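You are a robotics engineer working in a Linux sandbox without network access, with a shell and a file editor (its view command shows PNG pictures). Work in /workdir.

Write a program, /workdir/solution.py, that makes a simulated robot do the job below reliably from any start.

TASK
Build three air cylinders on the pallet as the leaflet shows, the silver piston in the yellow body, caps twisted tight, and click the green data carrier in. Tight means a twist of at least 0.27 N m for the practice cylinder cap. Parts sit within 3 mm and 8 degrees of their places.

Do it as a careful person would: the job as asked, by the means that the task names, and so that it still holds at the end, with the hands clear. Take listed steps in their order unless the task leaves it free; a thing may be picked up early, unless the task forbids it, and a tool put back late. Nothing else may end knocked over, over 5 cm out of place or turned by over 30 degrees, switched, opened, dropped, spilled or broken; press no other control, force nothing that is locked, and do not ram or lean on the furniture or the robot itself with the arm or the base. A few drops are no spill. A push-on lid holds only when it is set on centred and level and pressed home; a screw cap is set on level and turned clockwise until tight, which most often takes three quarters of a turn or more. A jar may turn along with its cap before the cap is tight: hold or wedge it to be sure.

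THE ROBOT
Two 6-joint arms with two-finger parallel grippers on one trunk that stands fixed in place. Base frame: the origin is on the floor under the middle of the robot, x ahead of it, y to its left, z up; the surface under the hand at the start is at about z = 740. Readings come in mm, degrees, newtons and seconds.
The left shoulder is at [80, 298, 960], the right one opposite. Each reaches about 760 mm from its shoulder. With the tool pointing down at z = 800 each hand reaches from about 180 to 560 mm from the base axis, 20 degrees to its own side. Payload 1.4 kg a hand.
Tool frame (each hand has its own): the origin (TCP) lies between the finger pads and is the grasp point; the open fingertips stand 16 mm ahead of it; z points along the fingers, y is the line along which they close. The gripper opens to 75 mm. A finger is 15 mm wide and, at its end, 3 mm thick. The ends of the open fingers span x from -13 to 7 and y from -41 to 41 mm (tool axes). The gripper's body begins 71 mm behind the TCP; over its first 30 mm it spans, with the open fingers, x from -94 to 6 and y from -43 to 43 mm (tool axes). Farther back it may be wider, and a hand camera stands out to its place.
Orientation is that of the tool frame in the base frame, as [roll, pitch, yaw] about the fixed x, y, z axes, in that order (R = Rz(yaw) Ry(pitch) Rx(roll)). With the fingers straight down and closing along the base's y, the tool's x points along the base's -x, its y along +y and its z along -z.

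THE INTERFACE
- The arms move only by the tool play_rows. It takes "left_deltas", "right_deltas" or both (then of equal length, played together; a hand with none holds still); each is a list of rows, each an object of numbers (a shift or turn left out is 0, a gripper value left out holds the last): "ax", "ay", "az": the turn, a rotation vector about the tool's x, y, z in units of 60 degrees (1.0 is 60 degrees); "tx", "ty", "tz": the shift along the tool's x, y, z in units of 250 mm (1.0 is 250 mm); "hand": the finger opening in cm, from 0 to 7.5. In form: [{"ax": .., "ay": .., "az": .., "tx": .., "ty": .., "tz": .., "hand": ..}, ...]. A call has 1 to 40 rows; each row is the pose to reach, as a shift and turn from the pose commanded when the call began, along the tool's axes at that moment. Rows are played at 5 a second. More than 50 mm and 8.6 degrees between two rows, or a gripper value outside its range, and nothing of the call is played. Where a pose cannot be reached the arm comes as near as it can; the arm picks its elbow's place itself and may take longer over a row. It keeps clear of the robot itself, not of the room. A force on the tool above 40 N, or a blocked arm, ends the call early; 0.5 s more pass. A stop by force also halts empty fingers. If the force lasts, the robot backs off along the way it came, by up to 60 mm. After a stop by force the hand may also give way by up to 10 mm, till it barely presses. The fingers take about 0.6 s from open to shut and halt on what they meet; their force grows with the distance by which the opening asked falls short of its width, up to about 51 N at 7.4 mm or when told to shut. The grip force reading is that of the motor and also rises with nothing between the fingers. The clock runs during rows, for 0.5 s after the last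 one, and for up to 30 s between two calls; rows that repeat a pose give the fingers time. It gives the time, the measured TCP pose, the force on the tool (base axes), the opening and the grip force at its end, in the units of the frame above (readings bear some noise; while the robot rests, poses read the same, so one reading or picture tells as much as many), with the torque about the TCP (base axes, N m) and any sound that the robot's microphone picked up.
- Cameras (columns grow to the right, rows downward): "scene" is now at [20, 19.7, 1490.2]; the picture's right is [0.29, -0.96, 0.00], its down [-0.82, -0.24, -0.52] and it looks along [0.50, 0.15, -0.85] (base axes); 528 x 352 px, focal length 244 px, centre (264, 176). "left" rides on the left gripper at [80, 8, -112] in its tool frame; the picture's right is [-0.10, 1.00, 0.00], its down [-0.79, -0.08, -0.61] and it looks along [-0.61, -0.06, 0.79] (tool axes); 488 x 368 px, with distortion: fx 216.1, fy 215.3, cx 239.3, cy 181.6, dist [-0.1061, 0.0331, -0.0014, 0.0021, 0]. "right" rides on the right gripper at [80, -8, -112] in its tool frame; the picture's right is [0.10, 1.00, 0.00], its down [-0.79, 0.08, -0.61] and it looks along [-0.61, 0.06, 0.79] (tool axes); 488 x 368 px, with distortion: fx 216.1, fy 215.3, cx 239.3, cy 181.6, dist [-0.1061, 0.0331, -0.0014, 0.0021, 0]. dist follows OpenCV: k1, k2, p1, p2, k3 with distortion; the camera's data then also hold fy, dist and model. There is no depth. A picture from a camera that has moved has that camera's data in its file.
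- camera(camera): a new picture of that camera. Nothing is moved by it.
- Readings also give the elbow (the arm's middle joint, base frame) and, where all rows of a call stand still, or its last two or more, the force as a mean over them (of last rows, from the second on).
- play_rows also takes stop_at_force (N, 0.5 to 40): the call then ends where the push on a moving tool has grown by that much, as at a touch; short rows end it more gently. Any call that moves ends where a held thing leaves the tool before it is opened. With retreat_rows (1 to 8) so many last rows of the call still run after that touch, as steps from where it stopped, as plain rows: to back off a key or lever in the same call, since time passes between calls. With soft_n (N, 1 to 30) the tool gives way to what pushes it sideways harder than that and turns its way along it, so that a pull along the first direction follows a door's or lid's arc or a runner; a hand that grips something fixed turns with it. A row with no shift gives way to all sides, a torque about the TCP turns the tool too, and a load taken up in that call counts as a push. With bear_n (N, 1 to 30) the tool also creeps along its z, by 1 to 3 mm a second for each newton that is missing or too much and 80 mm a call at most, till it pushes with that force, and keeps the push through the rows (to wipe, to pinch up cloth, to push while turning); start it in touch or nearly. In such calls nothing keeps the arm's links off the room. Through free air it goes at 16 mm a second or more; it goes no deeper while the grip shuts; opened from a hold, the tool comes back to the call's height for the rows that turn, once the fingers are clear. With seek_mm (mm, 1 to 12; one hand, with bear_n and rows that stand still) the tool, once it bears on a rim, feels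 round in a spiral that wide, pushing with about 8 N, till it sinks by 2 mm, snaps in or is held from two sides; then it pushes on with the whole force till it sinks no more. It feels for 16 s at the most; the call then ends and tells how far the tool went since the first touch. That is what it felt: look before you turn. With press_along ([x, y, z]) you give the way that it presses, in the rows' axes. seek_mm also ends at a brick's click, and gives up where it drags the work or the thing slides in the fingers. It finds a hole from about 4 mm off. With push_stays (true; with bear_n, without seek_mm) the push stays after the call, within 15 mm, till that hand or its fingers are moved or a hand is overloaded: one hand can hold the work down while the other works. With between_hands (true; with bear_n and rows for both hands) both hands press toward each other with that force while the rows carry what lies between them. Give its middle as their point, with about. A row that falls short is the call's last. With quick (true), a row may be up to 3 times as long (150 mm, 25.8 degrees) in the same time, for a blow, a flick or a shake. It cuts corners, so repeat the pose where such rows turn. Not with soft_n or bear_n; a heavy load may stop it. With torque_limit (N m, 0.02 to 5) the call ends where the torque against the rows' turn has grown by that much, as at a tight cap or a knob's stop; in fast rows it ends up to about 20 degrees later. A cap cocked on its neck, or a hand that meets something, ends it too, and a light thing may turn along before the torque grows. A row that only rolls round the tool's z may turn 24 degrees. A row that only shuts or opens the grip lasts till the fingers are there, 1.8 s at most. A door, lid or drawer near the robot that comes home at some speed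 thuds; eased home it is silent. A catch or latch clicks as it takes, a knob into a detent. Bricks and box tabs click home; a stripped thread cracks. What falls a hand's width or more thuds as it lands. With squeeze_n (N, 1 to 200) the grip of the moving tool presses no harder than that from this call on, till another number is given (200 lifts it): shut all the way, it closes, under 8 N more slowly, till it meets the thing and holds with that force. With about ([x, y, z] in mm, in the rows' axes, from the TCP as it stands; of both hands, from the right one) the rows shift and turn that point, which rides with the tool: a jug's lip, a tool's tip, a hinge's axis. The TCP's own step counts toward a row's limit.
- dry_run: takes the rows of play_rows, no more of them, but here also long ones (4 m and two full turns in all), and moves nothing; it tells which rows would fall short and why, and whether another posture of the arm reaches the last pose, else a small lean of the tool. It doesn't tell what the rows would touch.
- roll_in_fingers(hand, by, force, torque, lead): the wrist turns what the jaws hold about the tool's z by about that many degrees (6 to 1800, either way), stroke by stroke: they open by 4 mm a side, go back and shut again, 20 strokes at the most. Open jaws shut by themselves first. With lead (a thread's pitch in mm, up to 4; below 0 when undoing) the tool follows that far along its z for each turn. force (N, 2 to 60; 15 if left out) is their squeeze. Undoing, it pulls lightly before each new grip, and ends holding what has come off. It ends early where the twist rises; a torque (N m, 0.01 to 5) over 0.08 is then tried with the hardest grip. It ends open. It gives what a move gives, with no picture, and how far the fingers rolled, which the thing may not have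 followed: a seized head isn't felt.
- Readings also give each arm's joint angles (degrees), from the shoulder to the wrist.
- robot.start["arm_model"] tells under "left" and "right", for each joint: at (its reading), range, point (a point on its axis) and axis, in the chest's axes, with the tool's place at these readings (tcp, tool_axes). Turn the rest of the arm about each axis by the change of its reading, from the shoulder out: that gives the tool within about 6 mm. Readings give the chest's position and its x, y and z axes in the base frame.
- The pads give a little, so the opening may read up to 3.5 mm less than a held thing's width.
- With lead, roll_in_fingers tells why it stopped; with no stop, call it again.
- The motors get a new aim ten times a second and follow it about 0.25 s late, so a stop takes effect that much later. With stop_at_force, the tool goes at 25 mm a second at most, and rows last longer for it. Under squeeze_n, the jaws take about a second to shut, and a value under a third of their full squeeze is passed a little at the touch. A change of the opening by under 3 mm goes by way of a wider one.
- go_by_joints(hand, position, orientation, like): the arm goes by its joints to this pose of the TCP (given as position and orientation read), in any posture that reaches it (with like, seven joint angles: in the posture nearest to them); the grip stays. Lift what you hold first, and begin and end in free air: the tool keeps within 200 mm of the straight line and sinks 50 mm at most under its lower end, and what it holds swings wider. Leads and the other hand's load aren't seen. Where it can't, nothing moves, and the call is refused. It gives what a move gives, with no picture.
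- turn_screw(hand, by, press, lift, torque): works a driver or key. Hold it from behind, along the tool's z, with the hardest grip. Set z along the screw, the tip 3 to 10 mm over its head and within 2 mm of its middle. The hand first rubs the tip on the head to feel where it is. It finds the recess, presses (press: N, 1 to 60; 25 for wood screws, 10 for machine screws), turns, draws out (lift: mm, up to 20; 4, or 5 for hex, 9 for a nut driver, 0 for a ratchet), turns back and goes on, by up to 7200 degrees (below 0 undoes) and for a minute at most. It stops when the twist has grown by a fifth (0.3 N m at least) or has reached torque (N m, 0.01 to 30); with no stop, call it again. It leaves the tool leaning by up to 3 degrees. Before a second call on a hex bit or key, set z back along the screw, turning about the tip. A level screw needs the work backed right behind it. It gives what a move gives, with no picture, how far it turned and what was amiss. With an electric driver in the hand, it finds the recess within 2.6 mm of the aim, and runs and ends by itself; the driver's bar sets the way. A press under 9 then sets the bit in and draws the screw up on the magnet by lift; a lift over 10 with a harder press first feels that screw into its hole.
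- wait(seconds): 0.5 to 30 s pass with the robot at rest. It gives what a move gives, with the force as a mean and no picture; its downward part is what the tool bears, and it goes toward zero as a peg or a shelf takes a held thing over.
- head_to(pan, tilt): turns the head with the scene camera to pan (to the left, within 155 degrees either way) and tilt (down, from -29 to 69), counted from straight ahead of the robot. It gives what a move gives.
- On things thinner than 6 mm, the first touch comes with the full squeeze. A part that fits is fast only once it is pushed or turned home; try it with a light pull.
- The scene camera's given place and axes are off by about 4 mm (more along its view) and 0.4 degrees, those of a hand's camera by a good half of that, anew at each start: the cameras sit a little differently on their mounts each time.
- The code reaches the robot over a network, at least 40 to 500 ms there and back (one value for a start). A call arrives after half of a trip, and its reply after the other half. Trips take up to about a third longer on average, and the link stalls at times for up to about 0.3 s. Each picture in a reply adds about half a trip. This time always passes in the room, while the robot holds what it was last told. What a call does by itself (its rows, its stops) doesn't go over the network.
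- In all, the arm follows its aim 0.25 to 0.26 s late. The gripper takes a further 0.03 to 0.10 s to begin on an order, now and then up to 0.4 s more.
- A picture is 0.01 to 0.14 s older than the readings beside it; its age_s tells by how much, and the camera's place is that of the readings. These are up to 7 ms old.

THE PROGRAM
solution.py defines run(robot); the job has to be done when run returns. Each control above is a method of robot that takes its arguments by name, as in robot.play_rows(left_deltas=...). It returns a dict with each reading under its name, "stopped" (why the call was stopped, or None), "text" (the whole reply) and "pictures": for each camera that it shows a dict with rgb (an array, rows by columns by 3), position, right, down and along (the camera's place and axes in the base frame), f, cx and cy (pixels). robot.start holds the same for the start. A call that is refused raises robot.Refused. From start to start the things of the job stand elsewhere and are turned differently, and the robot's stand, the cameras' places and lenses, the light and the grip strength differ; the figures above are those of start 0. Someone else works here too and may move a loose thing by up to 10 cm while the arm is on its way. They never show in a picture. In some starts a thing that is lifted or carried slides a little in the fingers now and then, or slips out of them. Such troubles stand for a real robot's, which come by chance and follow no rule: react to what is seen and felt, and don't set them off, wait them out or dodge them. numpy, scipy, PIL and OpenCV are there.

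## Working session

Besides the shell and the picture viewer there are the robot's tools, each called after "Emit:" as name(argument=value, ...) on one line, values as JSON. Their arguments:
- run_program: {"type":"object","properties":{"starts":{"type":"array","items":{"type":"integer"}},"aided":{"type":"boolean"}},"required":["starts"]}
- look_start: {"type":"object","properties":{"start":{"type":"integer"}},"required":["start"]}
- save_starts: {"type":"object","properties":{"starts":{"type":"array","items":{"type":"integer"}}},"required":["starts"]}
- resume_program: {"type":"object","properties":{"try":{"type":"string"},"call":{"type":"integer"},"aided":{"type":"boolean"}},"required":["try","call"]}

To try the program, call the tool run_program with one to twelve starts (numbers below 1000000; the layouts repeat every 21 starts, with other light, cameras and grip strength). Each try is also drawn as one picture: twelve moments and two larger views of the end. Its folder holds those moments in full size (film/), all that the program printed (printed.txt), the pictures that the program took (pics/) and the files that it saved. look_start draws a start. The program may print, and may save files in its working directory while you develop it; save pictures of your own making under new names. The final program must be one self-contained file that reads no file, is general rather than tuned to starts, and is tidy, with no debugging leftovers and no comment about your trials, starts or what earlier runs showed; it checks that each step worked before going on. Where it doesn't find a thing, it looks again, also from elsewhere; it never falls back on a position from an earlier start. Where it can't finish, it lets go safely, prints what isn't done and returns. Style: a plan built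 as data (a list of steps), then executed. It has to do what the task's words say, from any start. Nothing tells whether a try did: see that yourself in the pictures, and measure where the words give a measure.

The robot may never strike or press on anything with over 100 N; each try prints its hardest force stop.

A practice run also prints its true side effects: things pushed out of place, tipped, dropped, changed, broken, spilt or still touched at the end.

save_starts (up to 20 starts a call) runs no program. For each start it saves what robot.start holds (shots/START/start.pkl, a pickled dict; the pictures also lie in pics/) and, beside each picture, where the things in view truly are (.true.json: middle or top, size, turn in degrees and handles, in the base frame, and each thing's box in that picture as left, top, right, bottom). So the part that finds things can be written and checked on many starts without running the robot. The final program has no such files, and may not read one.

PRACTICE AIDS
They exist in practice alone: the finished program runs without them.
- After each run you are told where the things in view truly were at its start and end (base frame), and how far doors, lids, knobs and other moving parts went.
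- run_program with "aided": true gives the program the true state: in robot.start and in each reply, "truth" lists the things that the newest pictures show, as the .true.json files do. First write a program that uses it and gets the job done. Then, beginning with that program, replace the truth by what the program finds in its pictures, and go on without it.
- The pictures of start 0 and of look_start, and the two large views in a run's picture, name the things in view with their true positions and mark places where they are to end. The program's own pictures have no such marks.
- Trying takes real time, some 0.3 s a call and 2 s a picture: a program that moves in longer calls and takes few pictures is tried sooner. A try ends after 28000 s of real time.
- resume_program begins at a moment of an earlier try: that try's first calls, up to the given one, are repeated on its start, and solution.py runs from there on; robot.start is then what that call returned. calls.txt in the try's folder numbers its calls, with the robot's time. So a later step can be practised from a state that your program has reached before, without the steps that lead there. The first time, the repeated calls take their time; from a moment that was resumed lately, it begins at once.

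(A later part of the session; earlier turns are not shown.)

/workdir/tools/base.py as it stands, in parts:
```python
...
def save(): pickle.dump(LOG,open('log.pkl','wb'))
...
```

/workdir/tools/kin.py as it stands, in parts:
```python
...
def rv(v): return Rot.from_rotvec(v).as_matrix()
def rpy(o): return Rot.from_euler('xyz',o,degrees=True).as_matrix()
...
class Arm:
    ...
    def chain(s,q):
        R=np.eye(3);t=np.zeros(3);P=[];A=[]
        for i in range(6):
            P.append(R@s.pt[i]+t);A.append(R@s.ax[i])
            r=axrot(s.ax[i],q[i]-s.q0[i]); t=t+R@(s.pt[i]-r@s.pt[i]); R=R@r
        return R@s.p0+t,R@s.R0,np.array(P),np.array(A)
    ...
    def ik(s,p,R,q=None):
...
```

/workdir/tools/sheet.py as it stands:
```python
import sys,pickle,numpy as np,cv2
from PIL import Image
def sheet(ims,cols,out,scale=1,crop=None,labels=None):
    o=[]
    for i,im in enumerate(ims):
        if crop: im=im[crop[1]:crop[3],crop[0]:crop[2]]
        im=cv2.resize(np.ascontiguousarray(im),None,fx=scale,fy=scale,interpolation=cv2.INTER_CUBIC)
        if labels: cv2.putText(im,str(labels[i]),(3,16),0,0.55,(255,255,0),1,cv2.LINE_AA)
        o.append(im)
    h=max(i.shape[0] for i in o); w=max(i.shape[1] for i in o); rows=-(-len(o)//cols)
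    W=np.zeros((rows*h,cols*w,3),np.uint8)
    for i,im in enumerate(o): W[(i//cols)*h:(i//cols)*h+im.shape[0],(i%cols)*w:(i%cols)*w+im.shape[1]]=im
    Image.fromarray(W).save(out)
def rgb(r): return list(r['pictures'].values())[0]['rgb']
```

View /workdir/tmp/a.png

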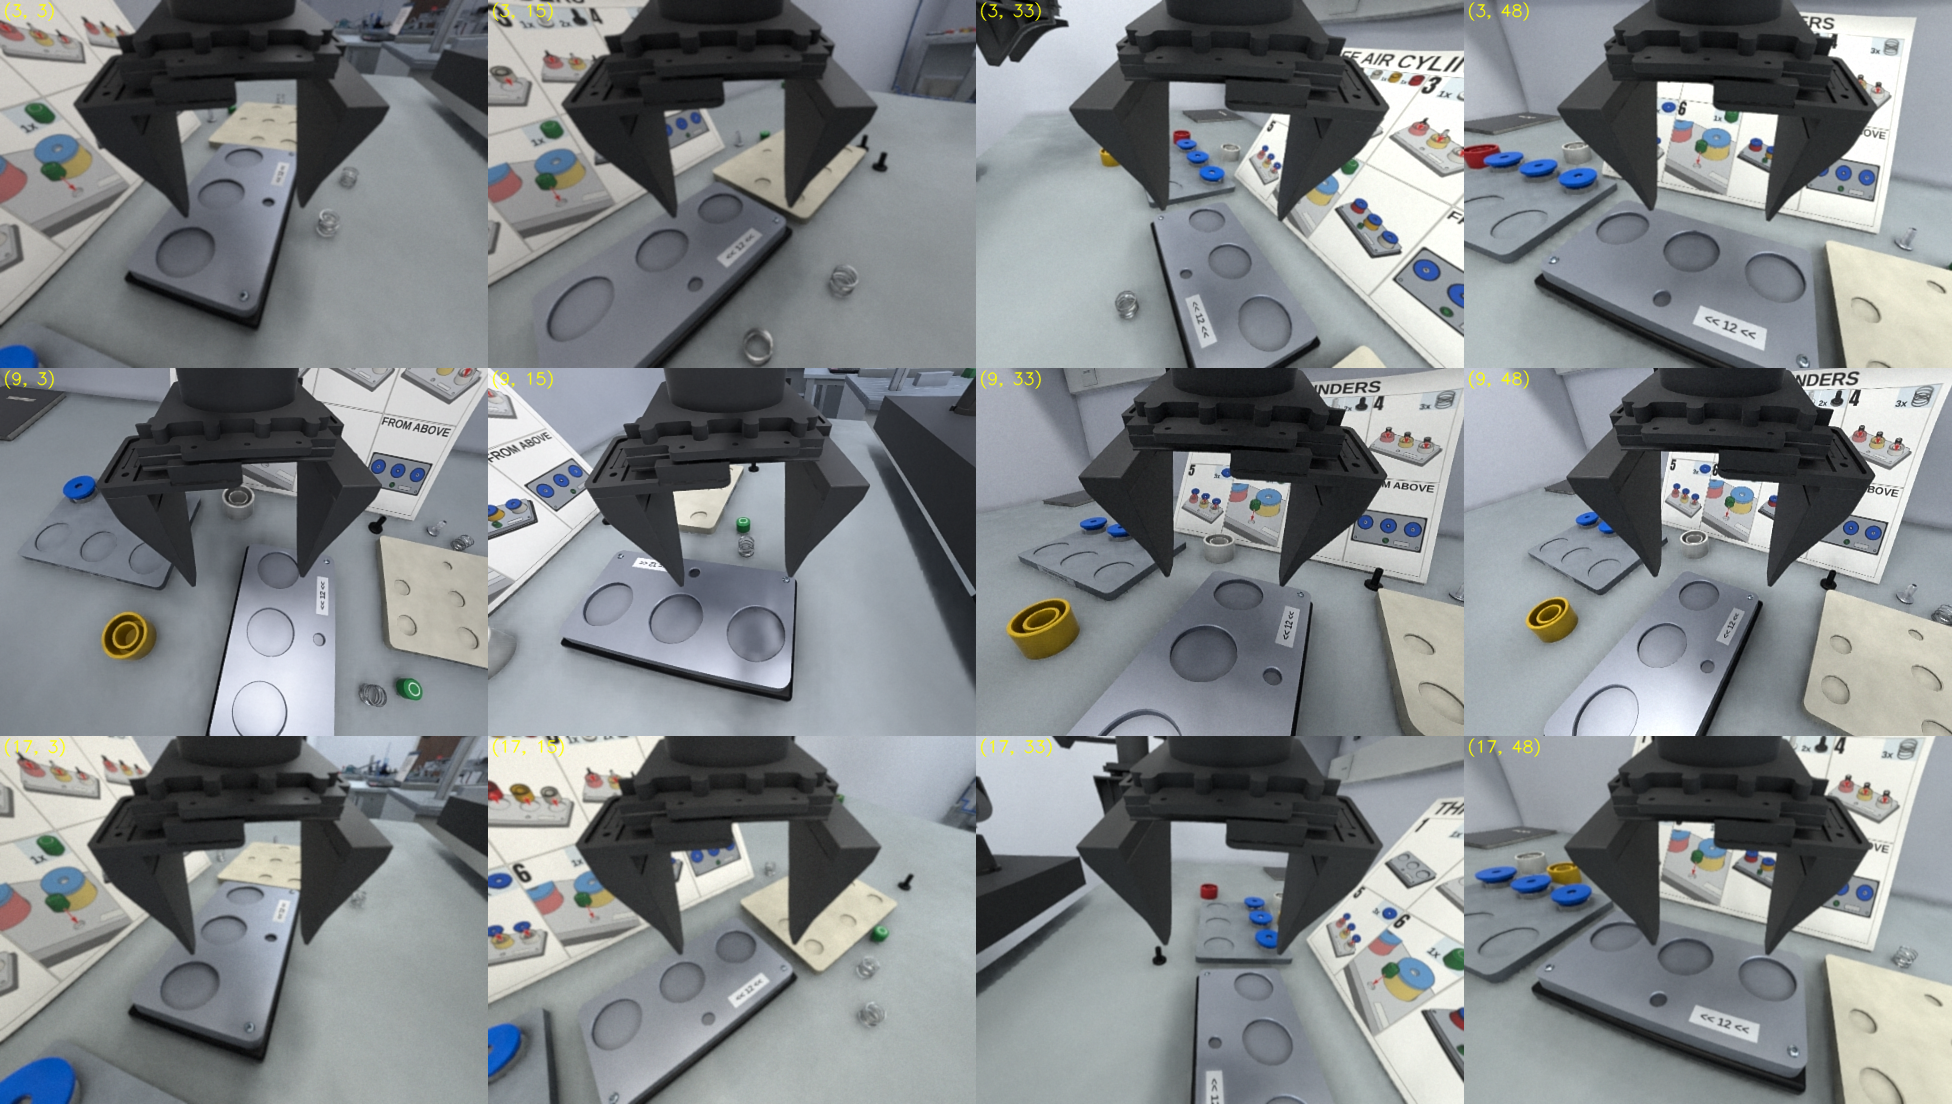

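```bash
cd /workdir; cat > tools/cam.py <<'E'
import numpy as np, cv2
from scipy.spatial.transform import Rotation as Rot
class Cam:
    def __init__(s,pic):
        s.rgb=pic['rgb']; s.p=np.array(pic['position'],float)
        s.R=Rot.from_matrix(np.array([pic['right'],pic['down'],pic['along']]).T).as_matrix()
        s.f=np.array([pic['f'],pic.get('fy',pic['f'])]); s.c=np.array([pic['cx'],pic['cy']]); s.d=np.array(pic.get('dist',np.zeros(5)))
    def proj(s,P,p=None,R=None):
        p=s.p if p is None else p; R=s.R if R is None else R
        v=(np.asarray(P)-p)@R; z=np.maximum(v[...,2],1); x=np.clip(v[...,0]/z,-2,2); y=np.clip(v[...,1]/z,-2,2); r=x*x+y*y
        k1,k2,p1,p2,k3=s.d; g=1+r*(k1+r*(k2+r*k3))
        return np.stack([x*g+2*p1*x*y+p2*(r+2*x*x),y*g+p1*(r+2*y*y)+2*p2*x*y],-1)*s.f+s.c
    def ray(s,uv):
        K=np.array([[s.f[0],0,s.c[0]],[0,s.f[1],s.c[1]],[0,0,1]])
        n=cv2.undistortPoints(np.asarray(uv,float).reshape(-1,1,2),K,s.d).reshape(-1,2)
        return np.c_[n,np.ones(len(n))]@s.R.T
    def hit(s,uv,z):
        r=s.ray(uv); return s.p+r*((z-s.p[2])/r[:,2])[:,None]
    def warp(s,P):
        uv=s.proj(P).astype(np.float32); return cv2.remap(s.rgb,uv[...,0],uv[...,1],cv2.INTER_CUBIC)
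E
python3 - <<'E'
import sys; sys.path.insert(0,'tools')
from sheet import *; from cam import *; from kin import *
from scipy.optimize import least_squares
np.set_printoptions(precision=2,suppress=True,linewidth=200)
# rough hand-picked points (180-degree-turned picture): left pocket, mid pocket, right pocket, hole, left screw, right screw
pts={(3,48):[(1622-1464,227),(1690-1464,252),(1775-1464,278),(1662-1464,298),(1553-1464,260),(1802-1464,361)],
     (9,15):[(756-488,633-368),(675-488,619-368),(608-488,604-368),(694-488,572-368),(786-488,580-368),(621-488,555-368)],
     (17,48):[(1616-1464,935-736),(1686-1464,957-736),(1767-1464,978-736),(1658-1464,1000-736),(1550-1464,967-736),(1793-1464,1051-736)]}
pal={3:(493,73,-90),9:(419,70,2),17:(498,79,-88)}
ims=[]
for (s,i),uv in pts.items():
    L=pickle.load(open(f'runs/005_start{s}/log.pkl','rb')); c=Cam([e for e in L if e[0]=='pic'][i][2])
    uv=np.array([487,367])-np.array(uv); Rz=rv([0,0,np.radians(pal[s][2])]); o=np.array([*pal[s][:2],0])
    def res(x):
        M=np.array([[-x[6],x[7],768],[0,x[7],768],[x[6],x[7],768],[0,x[8],768],[-100,-50,768],[100,-50,768]])@Rz.T+o
        return np.r_[(c.proj(M,c.p+x[:3],rv(x[3:6])@c.R)-uv).ravel(),x[:3]/10]
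    f=least_squares(res,[0,0,0,0,0,0,70,15,-30]); x=f.x; print(x[:3],np.degrees(x[3:6]),x[6:],f.cost)
    c.p=c.p+x[:3]; c.R=rv(x[3:6])@c.R
    X,Y=np.meshgrid(np.arange(-125,125,0.25),np.arange(70,-80,-0.25))
    im=c.warp(np.stack([X,Y,0*X+768],-1)@Rz.T+o)
    for g in range(-120,121,20): im[::6,int((g+125)*4)]=(255,0,0)
    for g in range(-60,61,20): im[int((70-g)*4),::6]=(255,0,0)
    ims.append(im)
sheet(ims[:2],2,'tmp/a.png',0.95)
E
```

```text
[-10.2   -0.81  -1.34] [-2.19 -3.29  1.07] [ 77.87   9.69 -43.05] 2.0382465000224683
[-10.98   2.65  11.14] [-1.64 -2.14  1.49] [ 76.09  14.55 -41.9 ] 2.5154770405799534
[-8.21 -3.98  3.2 ] [-2.    0.73  0.85] [ 77.09   9.18 -44.32] 1.5795315884963894
```

View /workdir/tmp/a.png

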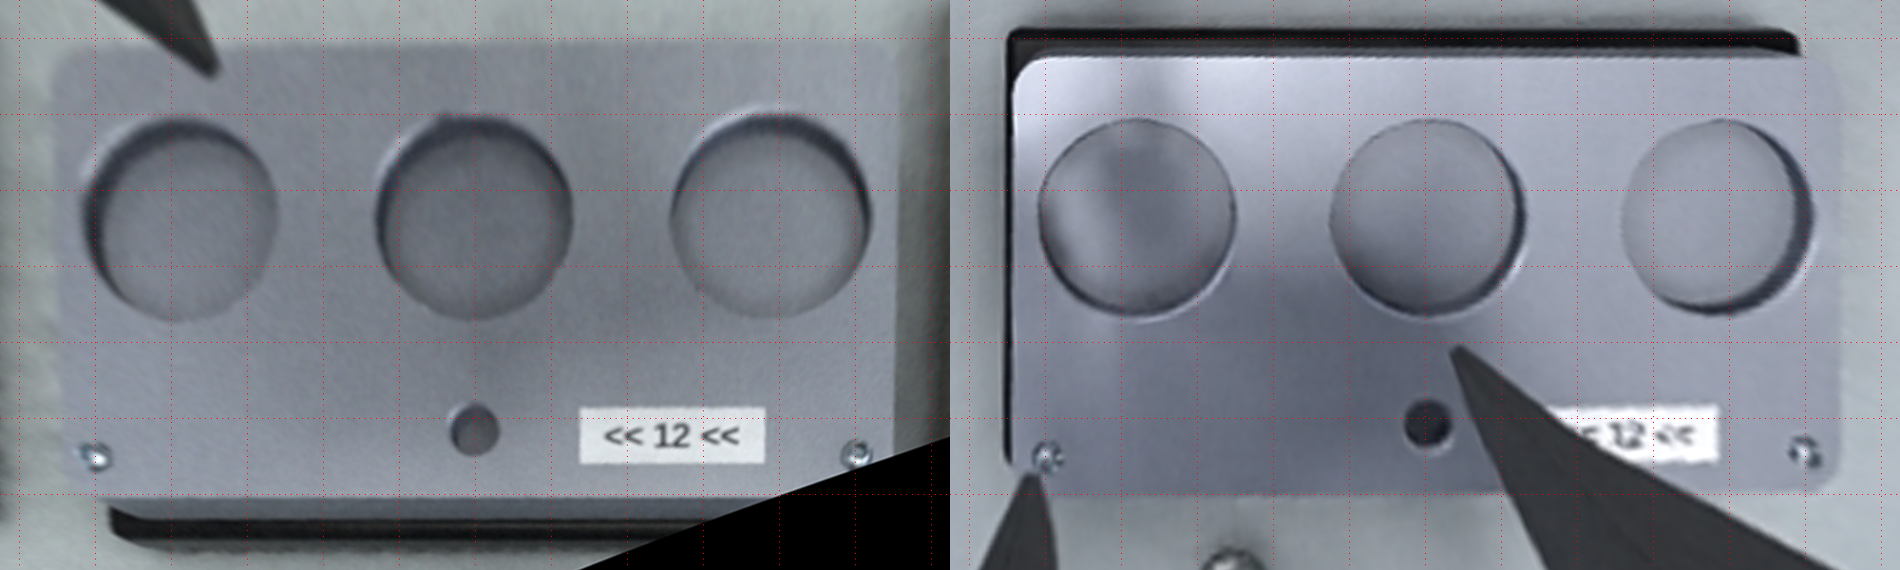

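```bash
cd /workdir; python3 - <<'E'
import sys; sys.path.insert(0,'tools')
from sheet import *; from cam import *; from kin import *
np.set_printoptions(precision=3,suppress=True,linewidth=200)
for h in ['left','right']:
  A=[]
  for s in range(21):
    d=pickle.load(open(f'shots/{s}/start.pkl','rb')); c=Cam(d['pictures'][h]); R=rpy(d[h+'_orientation']); p=np.array(d[h+'_position'])
    A.append(np.r_[R.T@(c.p-p),(R.T@c.R).T.ravel()])
  A=np.array(A); print(h,A.mean(0),A.std(0).max(),sep='\n')
ims=[]
for h in ['left','right']:
  st=[]
  for s in range(21):
    d=pickle.load(open(f'shots/{s}/start.pkl','rb')); st.append(d['pictures'][h]['rgb'].astype(float))
  L=pickle.load(open('runs/005_start9/log.pkl','rb')); P=[e for e in L if e[0]=='pic' and e[1]==h]
  m=np.percentile(np.array([e[2]['rgb'] for e in P]),80,axis=0); m=(255*(m/255)**0.6).astype(np.uint8)
  d=pickle.load(open(f'shots/0/start.pkl','rb')); c=Cam(d['pictures'][h]); R=rpy(d[h+'_orientation']); p=np.array(d[h+'_position'])
  c.p=R.T@(c.p-p); c.R=R.T@c.R; c.rgb=m
  if h=='left': full=m
  y=-37.5 if h=='left' else 37.5
  X,Z=np.meshgrid(np.arange(-90,40,0.25),np.arange(-100,30,0.25))
  im=c.warp(np.stack([X,0*X+y,Z],-1))
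  for g in range(-80,41,20): im[::6,min(519,int((g+90)*4))]=(255,0,0) if g else (0,255,0)
  for g in range(-100,21,20): im[int((g+100)*4),::6]=(255,0,0) if g else (0,255,0)
  ims.append(im)
ims.append(cv2.resize(full[140:,70:430],None,fx=2,fy=2))
W=np.zeros((520,1760,3),np.uint8); W[:,:520]=ims[0]; W[:,520:1040]=ims[1]; W[:456,1040:]=ims[2]
Image.fromarray(W).save('tmp/a.png')
E
```

```text
left
[  79.743    7.73  -112.18    -0.098    0.995   -0.      -0.787   -0.077   -0.612   -0.609   -0.06     0.791]
0.5686084020865054
right
[  79.791   -7.625 -112.83     0.097    0.995   -0.      -0.787    0.077   -0.612   -0.609    0.059    0.791]
1.1721715597003026
```

View /workdir/tmp/a.png

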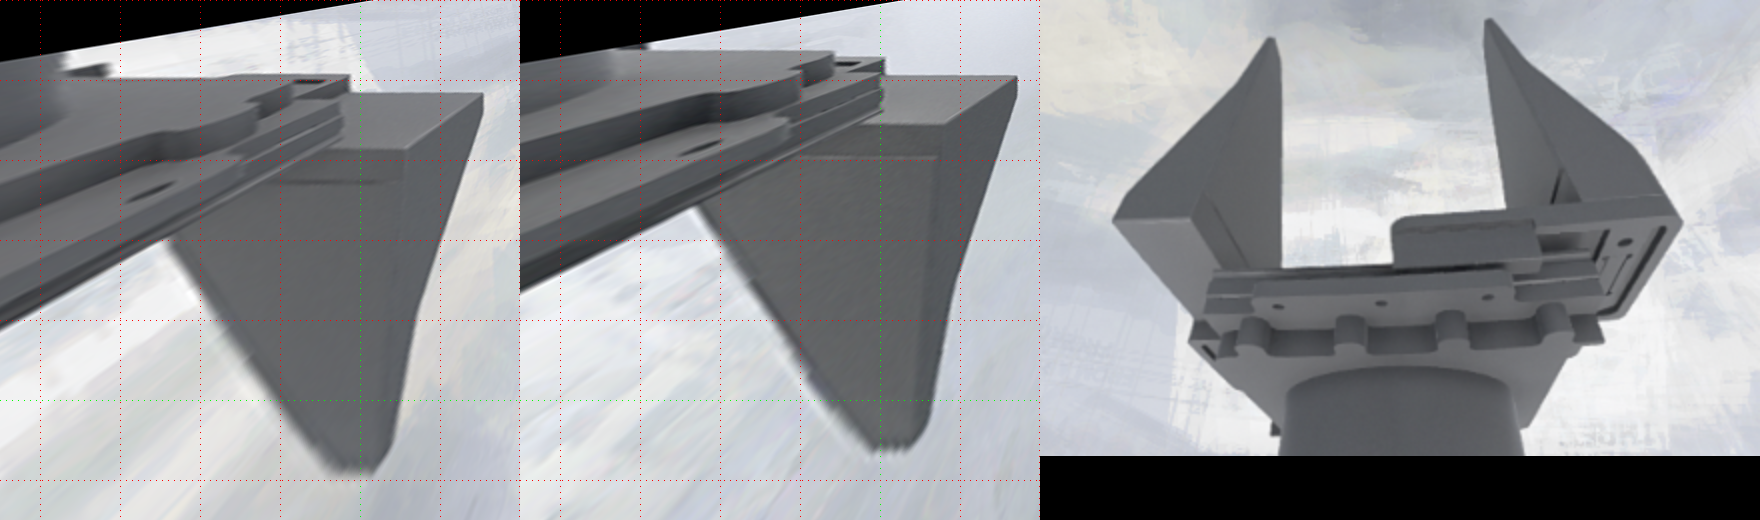

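```bash
cd /workdir; cat > tools/edge.py <<'E'
import numpy as np, cv2
from kin import rv
from cam import Cam
FINGER=np.array([(7,0,17),(-7,0,17),(-62,0,-60),(12,0,-66),(7,3,17),(-7,3,17),(10,6,0),(12,16,-40),(12,18,-66),(-62,18,-66)],float)
def grip_mask(c,pt,Rt,w,grow=5):
    m=np.zeros(c.rgb.shape[:2],np.uint8)
    for s in (1,-1):
        P=FINGER*[1,s,1]+[0,s*w/2,0]
        cv2.fillConvexPoly(m,cv2.convexHull(np.int32(c.proj(P@Rt.T+pt))),1)
    cv2.fillConvexPoly(m,np.int32([(85,240),(405,240),(350,368),(135,368)]),1)
    m=cv2.dilate(m,np.ones((2*grow+1,)*2,np.uint8)); m[:3]=m[-3:]=1; m[:,:3]=m[:,-3:]=1
    return m
def circle(c,r,n):
    a=np.arange(n)*2*np.pi/n; N=np.c_[np.cos(a),np.sin(a),0*a]
    return np.array(c)+r*N,np.c_[-N[:,1],N[:,0],0*a],N
def seg(a,b,n,N):
    a=np.array(a,float);b=np.array(b,float);t=(np.arange(n)+.5)/n
    return a+(b-a)*t[:,None],np.tile((b-a)/np.linalg.norm(b-a),(n,1)),np.tile(np.array(N,float),(n,1))
def samp(img,uv):
    uv=uv.astype(np.float32); sh=uv.shape[:-1]; uv=uv.reshape(sh[0],-1,2)
    return cv2.remap(img,uv[...,0],uv[...,1],cv2.INTER_LINEAR,borderMode=cv2.BORDER_REPLICATE).reshape(sh+img.shape[2:])
def normals(c,P,T,B,p=None,R=None):
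    uv=c.proj(P,p,R); t=c.proj(P+.3*T,p,R)-uv; t/=np.linalg.norm(t,axis=1)[:,None]+1e-9
    n=np.c_[-t[:,1],t[:,0]]; n*=np.sign(((c.proj(P+.3*B,p,R)-uv)*n).sum(1)+1e-12)[:,None]
    return uv,t,n
def find(img,mask,uv,t,n,pol,reach):
    s=np.arange(-reach-1,reach+1.01,.5)
    g=uv[:,None,None]+s[None,:,None,None]*n[:,None,None]+np.array([-1.,0,1])[None,None,:,None]*t[:,None,None]
    v=samp(img,g).mean(2); d=v[:,2:]-v[:,:-2]; s=s[1:-1]
    d=np.where(pol[:,None]==0,np.abs(d),d)
    pk=(d[:,1:-1]>=d[:,:-2])&(d[:,1:-1]>d[:,2:])
    sc=np.where(pk,np.sqrt(np.maximum(d[:,1:-1],0))*np.exp(-.5*(s[1:-1]/reach/.8)**2),0)
    k=sc.argmax(1)+1; i=np.arange(len(k)); a,b,cc=d[i,k-1],d[i,k],d[i,k+1]
    off=s[k]+.25*(a-cc)/np.minimum(a-2*b+cc,-1e-9)
    h,w=mask.shape; vis=mask[np.clip(uv[:,1],0,h-1).astype(int),np.clip(uv[:,0],0,w-1).astype(int)]==0
    return np.where(sc.max(1)>0,off,0),np.where(sc.max(1)>0,b,0)*vis,vis
def logim(rgb,s=.7): return cv2.GaussianBlur(np.log(rgb.astype(np.float32).mean(2)+25),(0,0),s)
E
cat > tmp/pal1.py <<'E'
import sys; sys.path.insert(0,'tools')
from sheet import *; from cam import *; from kin import *; from edge import *
from scipy.optimize import least_squares
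np.set_printoptions(precision=2,suppress=True,linewidth=200)
names='sp py pr pz hy hr lx0 lx1 ly0 ly1 top ox oy bx by bz'.split()
G0=np.array([76,14,25,765.5,-42,6.3,28,76,-50,-36,766,108,58,110,60,756.])
def model(G,eye):
    sp,py,pr,pz,hy,hr,lx0,lx1,ly0,ly1,top,ox,oy,bx,by,bz=G; C=[]
    for i in(-1,0,1): C.append((*circle((i*sp,py,pz),pr,40),1,0))
    C.append((*circle((0,hy,pz),hr,16),1,1))
    C+=[(*seg((lx0,ly0,top),(lx1,ly0,top),10,(0,1,0)),1,2),(*seg((lx0,ly1,top),(lx1,ly1,top),10,(0,-1,0)),1,2),(*seg((lx0,ly0+2,top),(lx0,ly1-2,top),4,(1,0,0)),1,2),(*seg((lx1,ly0+2,top),(lx1,ly1-2,top),4,(-1,0,0)),1,2)]
    for N in ([1,0,0],[-1,0,0],[0,1,0],[0,-1,0]):
        N=np.array(N,float); T=np.array([-N[1],N[0],0]); h=lambda x,y:(abs(N[0])*x+abs(N[1])*y); l=abs(T[0])*98+abs(T[1])*48; n=int(l/4)
        C.append((*seg(N*h(ox,oy)-T*l+[0,0,top],N*h(ox,oy)+T*l+[0,0,top],n,N),0,3))
        if eye@N>h(110,60)+10:
            C.append((*seg(N*h(bx,by)-T*l+[0,0,740],N*h(bx,by)+T*l+[0,0,740],n,[0,0,-1]),1,4))
            C.append((*seg(N*h(ox,oy)-T*l+[0,0,bz],N*h(ox,oy)+T*l+[0,0,bz],n,[0,0,1]),1,5))
    P,T,B=(np.vstack([c[k] for c in C]) for k in range(3))
    return P,T,B,np.concatenate([np.full(len(c[0]),c[3]) for c in C]),np.concatenate([np.full(len(c[0]),c[4]) for c in C])
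def fit(c,img,mask,G,p,R,reaches=(6,4,3,2,2)):
    for reach in reaches:
        P,T,B,pol,kind=model(G,p); uv,t,n=normals(c,P,T,B,p,R); off,st,vis=find(img,mask,uv,t,n,pol,reach)
        tg=uv+n*off[:,None]; w=np.clip(st/0.03,0,1)
        f=least_squares(lambda x:np.r_[((c.proj(P,p+x[:3],rv(x[3:]/200)@R)-tg)*n).sum(1)*w,x/20],np.zeros(6),loss='cauchy',f_scale=reach/4,max_nfev=8)
        p=p+f.x[:3]; R=rv(f.x[3:]/200)@R
    r=((c.proj(P,p,R)-tg)*n).sum(1); sc=(w*np.exp(-r**2/2/.7**2)).sum()
    return p,R,sc,vis.sum(),(tg,n,w,kind,r)
def coarse(c,mask,G,p,R):
    img=logim(c.rgb,2.0); gx=cv2.Sobel(img,-1,1,0)/8; gy=cv2.Sobel(img,-1,0,1)/8; m=np.hypot(gx,gy)+0.012; g=np.dstack([gx/m,gy/m])*(1-mask[...,None]).astype(np.float32)
    P,T,B,pol,kind=model(G,p); k=(pol==1); P,T,B=P[k][::2],T[k][::2],B[k][::2]; uv,t,n=normals(c,P,T,B,p,R)
    a=np.radians(np.arange(-7,7.1,.7)); W=np.stack(np.meshgrid(a,a,a[::2]),-1).reshape(-1,3); Rs=R@Rot.from_rotvec(W).as_matrix()
    U=c.proj(P[None],p,Rs); sc=(samp(g,U)*n).sum((1,2)); out=[]
    for _ in range(4):
        i=sc.argmax(); out.append(Rs[i]); sc[np.linalg.norm(W-W[i],axis=1)<np.radians(2)]=-1e9
    return out
if __name__=='__main__':
  pal={3:(493,73,-90),9:(419,70,2),17:(498,79,-88)}; D=[]
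  for s in pal:
    L=pickle.load(open(f'runs/005_start{s}/log.pkl','rb')); Rz=rv([0,0,np.radians(pal[s][2])]); o=np.array([*pal[s][:2],0])
    for i,e in enumerate(L):
        if e[0]!='pic' or e[1]=='scene': continue
        h=e[1]; r=L[i-1][3]; c=Cam(e[2]); pt=np.array(r[h+'_position']); Rt=rpy(r[h+'_orientation'])
        mask=grip_mask(c,pt,Rt,75); img=logim(c.rgb); p=Rz.T@(c.p-o); R=Rz.T@c.R
        best=max((fit(c,img,mask,G0,p,Rk) for Rk in coarse(c,mask,G0,p,R)),key=lambda f:f[2])
        D.append(dict(s=s,h=h,c=c,r=r,cmd=L[i-1][2],mask=mask,img=img,p=best[0],R=best[1],sc=best[2],n=best[3],Rz=Rz,o=o,start=L[0][1]))
    print(s,[round(d['sc']/max(d['n'],1),2) for d in D if d['s']==s])
  G=G0.copy(); good=[d for d in D if d['sc']>0.35*d['n'] and d['n']>150][::2]; print(len(good))
  from scipy.sparse import lil_matrix
  for it in range(3):
    M=[]
    for d in good:
        d['p'],d['R'],_,_,m=fit(d['c'],d['img'],d['mask'],G,d['p'],d['R'],(2,2)); 
        P,T,B,pol,kind=model(G,d['p']); uv,t,n=normals(d['c'],P,T,B,d['p'],d['R']); off,st,vis=find(d['img'],d['mask'],uv,t,n,pol,2.5); M.append((uv+n*off[:,None],n,np.clip(st/.03,0,1),kind))
    def res(x):
        g=G+x[:16]; o=[]
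        for k,(d,m) in enumerate(zip(good,M)):
            y=x[16+6*k:22+6*k]; o.append(((d['c'].proj(model(g,d['p'])[0],d['p']+y[:3],rv(y[3:]/200)@d['R'])-m[0])*m[1]).sum(1)*m[2])
        return np.concatenate(o+[[(g[0]-76)*100]])
    n=[len(m[0]) for m in M]; S=lil_matrix((sum(n)+1,16+6*len(good)),dtype=int); S[:,:16]=1; a=0
    for k,nn in enumerate(n): S[a:a+nn,16+6*k:22+6*k]=1; a+=nn
    f=least_squares(res,np.zeros(S.shape[1]),jac_sparsity=S,loss='cauchy',f_scale=.6,max_nfev=8,x_scale='jac'); G=G+f.x[:16]
    for k,d in enumerate(good): y=f.x[16+6*k:22+6*k]; d['p']=d['p']+y[:3]; d['R']=rv(y[3:]/200)@d['R']
    kd=np.concatenate([m[3] for m in M]); w=np.concatenate([m[2] for m in M])
    print(dict(zip(names,np.round(G,2).tolist())),[round(float(np.median(np.abs(f.fun[:-1][(kd==k)&(w>.9)]))),2) for k in range(6)])
  for d in D:
    p=d['Rz'].T@(d['c'].p-d['o']); R=d['Rz'].T@d['c'].R
    best=max([fit(d['c'],d['img'],d['mask'],G,p,Rk) for Rk in coarse(d['c'],d['mask'],G,p,R)]+[fit(d['c'],d['img'],d['mask'],G,d['p'],d['R'])],key=lambda f:f[2])
    d['p'],d['R'],d['sc'],d['n']=best[:4]
  print([round(d['sc']/max(d['n'],1),2) for d in D])
  pickle.dump((G,D),open('tmp/pal1.pkl','wb'))
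E
time python3 tmp/pal1.py 2>&1 | sed 's/np.float64//g; s/[()]//g'
```

```text
3 [0.48, 0.48, 0.54, 0.65, 0.65, 0.65, 0.6, 0.6, 0.61, 0.57, 0.55, 0.55, 0.67, 0.73, 0.73, 0.62, 0.63, 0.64, 0.65, 0.58, 0.62, 0.59, 0.57, 0.58, 0.66, 0.65, 0.64, 0.6, 0.6, 0.58, 0.63, 0.69, 0.7, 0.67, 0.68, 0.69, 0.69, 0.69, 0.68, 0.59, 0.61, 0.61, 0.71, 0.68, 0.66, 0.69, 0.67, 0.67, 0.55, 0.58, 0.56, 0.68, 0.7, 0.7, 0.65, 0.65, 0.67, 0.64, 0.62, 0.63]
9 [0.62, 0.7, 0.66, 0.66, 0.63, 0.58, 0.64, 0.62, 0.63, 0.65, 0.65, 0.63, 0.63, 0.6, 0.64, 0.63, 0.67, 0.64, 0.69, 0.7, 0.66, 0.53, 0.49, 0.49, 0.63, 0.71, 0.72, 0.61, 0.63, 0.64, 0.55, 0.63, 0.52, 0.66, 0.65, 0.7, 0.65, 0.7, 0.7, 0.59, 0.62, 0.61, 0.65, 0.6, 0.67, 0.67, 0.69, 0.86, 0.64, 0.62, 0.59, 0.7, 0.67, 0.68, 0.73, 0.71, 0.64, 0.64, 0.65, 0.64]
17 [0.5, 0.5, 0.56, 0.65, 0.66, 0.66, 0.57, 0.58, 0.55, 0.65, 0.76, 0.74, 0.63, 0.65, 0.65, 0.67, 0.64, 0.62, 0.6, 0.62, 0.6, 0.67, 0.66, 0.65, 0.62, 0.6, 0.6, 0.65, 0.72, 0.71, 0.71, 0.69, 0.65, 0.68, 0.66, 0.64, 0.63, 0.63, 0.66, 0.67, 0.66, 0.65, 0.69, 0.67, 0.67, 0.71, 0.71, 0.68, 0.63, 0.59, 0.63, 0.7, 0.67, 0.64, 0.65, 0.63, 0.63, 0.65, 0.66, 0.67]
86
{'sp': 75.99, 'py': 13.73, 'pr': 25.67, 'pz': 765.33, 'hy': -40.23, 'hr': 6.23, 'lx0': 27.77, 'lx1': 75.1, 'ly0': -49.2, 'ly1': -34.93, 'top': 766.18, 'ox': 107.96, 'oy': 57.91, 'bx': 110.2, 'by': 59.84, 'bz': 753.49} [0.26, 0.41, 0.18, 0.24, 0.34, 0.44]
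{'sp': 76.0, 'py': 13.83, 'pr': 25.75, 'pz': 765.31, 'hy': -39.98, 'hr': 6.36, 'lx0': 27.63, 'lx1': 75.07, 'ly0': -49.0, 'ly1': -34.72, 'top': 766.08, 'ox': 108.13, 'oy': 57.72, 'bx': 110.6, 'by': 59.75, 'bz': 752.97} [0.21, 0.34, 0.15, 0.22, 0.34, 0.3]
{'sp': 76.05, 'py': 13.9, 'pr': 25.76, 'pz': 765.28, 'hy': -39.87, 'hr': 6.36, 'lx0': 27.59, 'lx1': 75.11, 'ly0': -48.87, 'ly1': -34.6, 'top': 766.01, 'ox': 108.2, 'oy': 57.61, 'bx': 110.78, 'by': 59.65, 'bz': 752.78} [0.21, 0.35, 0.13, 0.2, 0.35, 0.3]
[0.71, 0.7, 0.74, 0.78, 0.77, 0.79, 0.88, 0.89, 0.88, 0.85, 0.85, 0.86, 0.8, 0.85, 0.84, 0.9, 0.92, 0.92, 0.9, 0.83, 0.86, 0.71, 0.77, 0.72, 0.9, 0.88, 0.87, 0.88, 0.87, 0.85, 0.9, 0.93, 0.94, 0.85, 0.84, 0.85, 0.93, 0.92, 0.94, 0.73, 0.75, 0.75, 0.85, 0.83, 0.83, 0.92, 0.93, 0.94, 0.88, 0.88, 0.88, 0.91, 0.91, 0.91, 0.87, 0.87, 0.86, 0.88, 0.89, 0.89, 0.79, 0.77, 0.74, 0.73, 0.73, 0.74, 0.79, 0.82, 0.81, 0.85, 0.8, 0.82, 0.76, 0.74, 0.79, 0.79, 0.77, 0.82, 0.85, 0.8, 0.78, 0.74, 0.75, 0.75, 0.81, 0.82, 0.84, 0.86, 0.86, 0.87, 0.78, 0.88, 0.7, 0.85, 0.86, 0.86, 0.87, 0.89, 0.89, 0.78, 0.79, 0.86, 0.8, 0.78, 0.88, 0.9, 0.87, 0.9, 0.84, 0.78, 0.79, 0.92, 0.88, 0.89, 0.89, 0.87, 0.84, 0.85, 0.83, 0.85, 0.75, 0.75, 0.79, 0.76, 0.76, 0.75, 0.8, 0.8, 0.78, 0.75, 0.81, 0.73, 0.9, 0.91, 0.91, 0.89, 0.84, 0.82, 0.74, 0.81, 0.76, 0.89, 0.92, 0.87, 0.9, 0.88, 0.88, 0.83, 0.86, 0.83, 0.91, 0.91, 0.88, 0.87, 0.89, 0.86, 0.87, 0.86, 0.86, 0.91, 0.91, 0.9, 0.91, 0.87, 0.9, 0.93, 0.92, 0.93, 0.84, 0.86, 0.84, 0.84, 0.81, 0.83, 0.9, 0.88, 0.88, 0.83, 0.88, 0.89]
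real	2m1.625s
user	1m57.583s
sys	0m7.294s
```

```bash
cd /workdir; cat > tmp/an2.py <<'E'
import sys; sys.path.insert(0,'tools')
from cam import *; from kin import *; import pickle
np.set_printoptions(precision=2,suppress=True,linewidth=200)
G,D=pickle.load(open('tmp/pal1.pkl','rb'))
def skew(a): return np.array([[0,-a[2],a[1]],[a[2],0,-a[0]],[-a[1],a[0],0]])
def grav(A,q):
    p,R,P,Ax=A.chain(q)
    pts=[P[1],(P[1]+P[2])/2,(P[2]+P[3])/2,P[3],P[4],(P[5]*.6+p*.4)]; m=[0,1.2,0.9,0.4,0.4,0.8]; own=[0,1,2,2,3,5]
    return np.array([sum(m[k]*np.cross(pts[k]-P[j],[0,0,-9.81e-3])@Ax[j] for k in range(6) if own[k]>=j) for j in range(6)])
for s in (3,9,17):
  for h in ('left','right'):
    S=[d for d in D if d['s']==s and d['h']==h]; A=Arm(S[0]['start'],h); Y=[];X={k:[] for k in('off','mount','pal','grav','lash','gain','sin')}; prev=None; b=np.zeros(6)
    for d in S:
        r=d['r']; c=d['c']; q,_=A.ik(np.array(r[h+'_position']),rpy(r[h+'_orientation']),np.radians(np.array(r[h+'_joint angles'])[J]))
        pt=d['Rz']@d['p']+d['o']; Rt=d['Rz']@d['R']
        y=np.r_[pt-c.p,Rot.from_matrix(Rt@c.R.T).as_rotvec()*200]; Y.append(y)
        p,R,P,Ax=A.chain(q); Jc=np.vstack([np.cross(Ax,c.p-P).T,Ax.T*200])*np.pi/180
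        X['off'].append(Jc); X['mount'].append(np.block([[R,np.zeros((3,3))],[np.zeros((3,3)),R*3.49]]))
        X['pal'].append(np.array([[1,0,0,0,0,0],[0,1,0,0,0,0],np.r_[np.cross([0,0,1],c.p-d['o']),0,0,200]*np.pi/180]).T)
        X['grav'].append((Jc*grav(A,q))[:,1:5])
        if prev is not None: b=np.clip(b+np.degrees(q-prev)/0.3,-1,1)
        prev=q; X['lash'].append(Jc*b); X['gain'].append(Jc*(q-np.radians([0,40,100,50,90,0])))
    Y=np.array(Y); print(s,h,'raw mean',np.r_[Y.mean(0)[:3],Y.mean(0)[3:]/3.49],'sd',np.r_[Y.std(0)[:3],Y.std(0)[3:]/3.49])
    pr=dict(off=[3]*6,mount=[2,2,2,.3,.3,.3],pal=[.5,.5,.4],grav=[.3,.3,1,1],lash=[.5]*6,gain=[1]*6)
    for keys in (['off','mount','pal'],['off','mount','pal','lash'],['off','mount','pal','lash','grav'],['off','mount','pal','lash','grav','gain']):
        M=np.concatenate([np.array(X[k]) for k in keys],2)[1:].reshape(-1,sum(len(pr[k]) for k in keys)); sg=np.concatenate([pr[k] for k in keys]); y=Y[1:].ravel()
        x=np.linalg.solve(M.T@M+np.diag(1/sg**2),M.T@y); e=(y-M@x).reshape(-1,6); a=0; o=''
        for k in keys: o+=' %s %s'%(k,x[a:a+len(pr[k])]); a+=len(pr[k])
        print('    rms',np.r_[e.std(0)[:3],e.std(0)[3:]/3.49],o if len(keys)==5 else '')
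E
python3 tmp/an2.py
```

```text
3 left raw mean [-3.43 -4.11 -1.43  4.6  -1.34 -1.85] sd [1.78 1.56 3.6  0.41 0.71 0.54]
    rms [1.12 1.35 1.62 0.38 0.36 0.26] 
    rms [1.06 0.97 1.31 0.35 0.26 0.24] 
    rms [1.03 1.02 1.19 0.29 0.28 0.24]  off [ 1.41  2.41 -2.34  0.82  4.25 -1.64] mount [ 1.77 -2.16 -1.14 -0.38  0.05  0.13] pal [-0.27  0.    0.63] lash [-0.14 -0.08  0.07 -0.01 -0.15 -0.06] grav [-0.13  0.23  0.55 -0.59]
    rms [0.87 0.6  1.17 0.28 0.27 0.24] 
3 right raw mean [-1.89 -2.59 -3.94 -1.29 -2.61  1.39] sd [1.8  1.84 2.49 0.13 0.31 0.21]
    rms [1.26 1.19 1.05 0.12 0.3  0.18] 
    rms [1.13 0.84 0.94 0.11 0.24 0.11] 
    rms [1.12 0.86 0.83 0.11 0.24 0.11]  off [ 0.74 -2.84  3.28 -1.97  2.55 -1.52] mount [ 2.06 -1.39  5.69 -0.21 -0.26  0.06] pal [-1.11 -0.92 -0.17] lash [-0.15 -0.11 -0.05 -0.04 -0.17 -0.06] grav [ 0.09 -0.14  0.39  0.81]
    rms [0.9  0.6  0.78 0.1  0.24 0.14] 
9 left raw mean [-13.77  -4.73   5.78  -0.87  -2.9    1.52] sd [2.87 3.81 2.05 0.69 0.72 0.25]
    rms [2.74 3.02 2.61 0.58 0.69 0.29] 
    rms [2.75 2.98 2.4  0.56 0.64 0.23] 
    rms [2.83 3.23 1.72 0.54 0.51 0.24]  off [ 1.01 -5.33  2.84 -1.89  0.59  1.49] mount [ 5.27 -1.07  3.11 -0.29  0.25  0.07] pal [-4.45  2.59  1.05] lash [-0.12 -0.15 -0.21 -0.27  0.01 -0.17] grav [ 0.25 -0.35  2.01  1.17]
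    rms [2.24 2.48 1.62 0.47 0.47 0.39] 
9 right raw mean [-20.73   0.79  -4.09   4.72  -2.8   -2.51] sd [2.75 4.9  3.31 0.65 0.54 0.24]
    rms [2.43 3.25 3.45 0.5  0.27 0.21] 
    rms [2.42 3.15 3.16 0.52 0.29 0.18] 
    rms [2.46 3.15 1.9  0.52 0.23 0.18]  off [ 0.94 -9.6  11.56 -4.83 -1.01  2.45] mount [13.11  0.25 16.47  0.17 -0.61  0.01] pal [-4.29 -4.1  -1.29] lash [-0.07 -0.01 -0.09  0.04 -0.17 -0.23] grav [ 0.41 -1.44  2.62  1.62]
    rms [2.05 2.86 1.83 0.53 0.31 0.27] 
17 left raw mean [-4.08  3.45  1.48  2.83 -0.64 -1.81] sd [3.25 1.83 2.18 0.39 0.47 0.39]
    rms [1.03 1.75 1.5  0.38 0.34 0.27] 
    rms [1.06 1.33 1.29 0.32 0.25 0.22] 
    rms [0.99 1.34 1.15 0.3  0.28 0.22]  off [ 0.7   1.47 -0.75  0.32  2.43 -1.37] mount [ 2.46  1.37 -2.   -0.32  0.04 -0.05] pal [-0.54  0.3  -0.16] lash [-0.17 -0.06  0.05 -0.03 -0.19 -0.09] grav [-0.13  0.17  0.42  0.03]
    rms [0.81 0.94 1.09 0.3  0.27 0.25] 
17 right raw mean [-2.14 -6.25 -0.16 -1.33  0.01  0.85] sd [2.12 1.23 2.56 0.22 0.25 0.17]
    rms [1.21 1.01 1.98 0.2  0.19 0.21] 
    rms [1.06 0.76 1.48 0.19 0.2  0.15] 
    rms [1.05 0.76 1.43 0.18 0.21 0.15]  off [ 0.14 -0.78  1.46  0.51  1.15 -0.9 ] mount [ 3.29 -1.74  2.65 -0.29  0.15  0.06] pal [-0.43 -0.39  0.1 ] lash [-0.12 -0.16  0.03 -0.02 -0.16 -0.14] grav [ 0.02 -0.2   0.6   0.85]
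    rms [0.81 0.63 1.16 0.13 0.15 0.14] 
```

```bash
cd /workdir; cat > tmp/an3.py <<'E'
import sys; sys.path.insert(0,'tools'); sys.path.insert(0,'tmp')
from pal1 import *
G,D=pickle.load(open('tmp/pal1.pkl','rb'))
G=np.array([76,14,25.75,765.3,-40,6.35,27.6,75.1,-48.9,-34.6,766,108,57.8,110.3,59.8,753.])
for s in (3,9,17):
  for h in ('left','right'):
    S=[d for d in D if d['s']==s and d['h']==h]; c0=S[0]['c']; f0,cc0,d0=c0.f.copy(),c0.c.copy(),c0.d.copy(); I=np.zeros(6)
    def seti(c,I): c.f=f0*(1+I[0]/100)*[1,1+I[5]/100]; c.c=cc0+I[1:3]; c.d=d0+[I[3]/100,I[4]/100,0,0,0]
    for it in range(3):
        H=np.diag(1/np.array([3,5,5,3,2,.5])**2); g=-H@I; rs=[]
        for d in S:
            c=d['c']; seti(c,I); d['p'],d['R'],sc,nn,(tg,n,w,kind,r)=fit(c,d['img'],d['mask'],G,d['p'],d['R'],(2,2)); P=model(G,d['p'])[0]
            if len(P)!=len(tg): continue
            def res(x):
                seti(c,I+x[6:]); return ((c.proj(P,d['p']+x[:3],rv(x[3:6]/200)@d['R'])-tg)*n).sum(1)
            r=res(np.zeros(12)); Jm=np.array([(res(np.eye(12)[k]*.01)-r)/.01 for k in range(12)]).T; W=w**2/(1+r**2/.25)
            A=Jm.T@(Jm*W[:,None]); b=-Jm.T@(W*r); K=A[6:,:6]@np.linalg.inv(A[:6,:6]); H+=A[6:,6:]-K@A[:6,6:]; g+=b[6:]-K@b[:6]; rs.append(np.median(np.abs(r[w>.9])))
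        I+=np.linalg.solve(H,g)
    for d in S: seti(d['c'],I); d['p'],d['R'],*_=fit(d['c'],d['img'],d['mask'],G,d['p'],d['R'],(2,2))
    print(s,h,f0,cc0,I,np.mean(rs))
pickle.dump((G,D),open('tmp/pal2.pkl','wb'))
E
python3 tmp/an3.py; sed -i 's/pal1.pkl/pal2.pkl/' tmp/an2.py; python3 tmp/an2.py | grep -v raw | awk 'NR%4==3'; python3 - <<'E'
import pickle
for s in range(21):
    d=pickle.load(open(f'/workdir/shots/{s}/start.pkl','rb'))['pictures']; print(s,d['scene']['f'],d['scene']['position'],d['left']['f'],d['right']['f'],end=' | ')
E
```

```text
3 left [216.1 215.3] [239.3 181.6] [-1.88 -0.79 -5.87 -0.02  0.01 -0.31] 0.2536550658649766
3 right [216.1 215.3] [239.3 181.6] [ 0.49  0.82  0.61 -0.12  0.05  0.24] 0.20723255380579364
9 left [216.1 215.3] [239.3 181.6] [-3.61  0.13 -3.1  -0.17 -0.23 -0.58] 0.2930736998707644
9 right [216.1 215.3] [239.3 181.6] [ 0.27 -1.52  3.85  0.19 -0.33 -0.12] 0.24437178048724154
17 left [216.1 215.3] [239.3 181.6] [-0.17 -1.96 -1.06 -0.2   0.07 -0.19] 0.21484427904188136
17 right [216.1 215.3] [239.3 181.6] [ 0.57  0.26  2.79  0.08 -0.04 -0.03] 0.17654021500100198
    rms [4.62 4.37 2.79 1.33 1.21 0.43]  off [ 1.41  2.94 -2.95  1.4   4.2  -1.47] mount [-1.59 -2.76  6.92 -0.63  1.29  0.14] pal [ 0.2  -0.19  0.38] lash [-0.12 -0.02 -0.03 -0.35 -0.45 -0.13] grav [-0.19  0.24  1.19  0.52]
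    rms [1.22 0.84 0.99 0.12 0.27 0.12]  off [ 0.81 -3.02  2.82 -1.94  2.69 -1.44] mount [ 3.19 -1.36  5.14 -0.38 -0.43  0.05] pal [-1.12 -0.95 -0.07] lash [-0.14 -0.11 -0.04 -0.02 -0.17 -0.05] grav [ 0.1  -0.05  0.29  0.69]
    rms [2.68 3.24 1.46 0.61 0.44 0.2 ]  off [ 0.62 -4.03  4.46 -2.08  0.04  1.28] mount [-0.28 -2.22  4.23 -0.52  0.88  0.11] pal [-4.56  2.72  0.83] lash [-0.12 -0.13 -0.25 -0.33 -0.06 -0.08] grav [ 0.22 -0.73  2.26  0.63]
    rms [2.52 3.64 3.11 0.7  0.25 0.22]  off [ 0.56 -7.88 13.16 -5.08 -1.82  2.16] mount [15.06  1.38 11.11  0.88 -1.61 -0.06] pal [-4.23 -4.01 -1.4 ] lash [-0.13 -0.08 -0.12  0.05 -0.05 -0.22] grav [ 0.32 -1.8   2.63  0.06]
    rms [1.07 1.06 1.05 0.25 0.29 0.22]  off [ 0.81  0.94 -1.09  0.58  2.8  -1.49] mount [ 2.97  0.64 -1.06  0.16  0.27 -0.01] pal [-0.46  0.24 -0.04] lash [-0.15 -0.09  0.07 -0.01 -0.13 -0.02] grav [-0.07  0.14  0.64 -0.07]
    rms [1.08 0.79 1.77 0.19 0.25 0.17]  off [ 0.25 -1.13  1.6   0.43  1.44 -0.84] mount [ 4.55 -1.98  1.81 -0.52 -0.48  0.06] pal [-0.53 -0.47  0.09] lash [-0.12 -0.19  0.04  0.02 -0.16 -0.13] grav [ 0.04 -0.21  0.75  0.75]
0 243.5 [  20.    19.7 1490.2] 216.1 216.1 | 1 271.9 [  24.6    4.2 1492.2] 216.1 216.1 | 2 218.3 [  13.7  -10.6 1482.4] 216.1 216.1 | 3 264.5 [  18.6    1.9 1486. ] 216.1 216.1 | 4 219.2 [  27.3   24.  1500.2] 216.1 216.1 | 5 245.4 [  22.7    9.8 1490.6] 216.1 216.1 | 6 200.0 [  23.2   -3.7 1490.6] 216.1 216.1 | 7 237.0 [  13.     1.8 1481.2] 216.1 216.1 | 8 265.5 [  12.8   -2.  1480.9] 216.1 216.1 | 9 267.8 [  15.5   17.5 1485.3] 216.1 216.1 | 10 248.6 [  19.8   17.3 1489.3] 216.1 216.1 | 11 249.5 [  14.8   30.1 1489.1] 216.1 216.1 | 12 245.6 [2.5400e+01 5.0000e-01 1.4929e+03] 216.1 216.1 | 13 255.6 [  22.3   10.6 1490.4] 216.1 216.1 | 14 272.0 [  21.9    7.2 1489.6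] 216.1 216.1 | 15 197.2 [  22.3   12.5 1490.8] 216.1 216.1 | 16 267.3 [  20.5   14.4 1489.3] 216.1 216.1 | 17 214.8 [  10.     6.8 1479. ] 216.1 216.1 | 18 235.6 [  20.5   18.2 1490.3] 216.1 216.1 | 19 210.3 [  26.    18.3 1496.5] 216.1 216.1 | 20 270.0 [  20.4   15.5 1489.4] 216.1 216.1 | 
```

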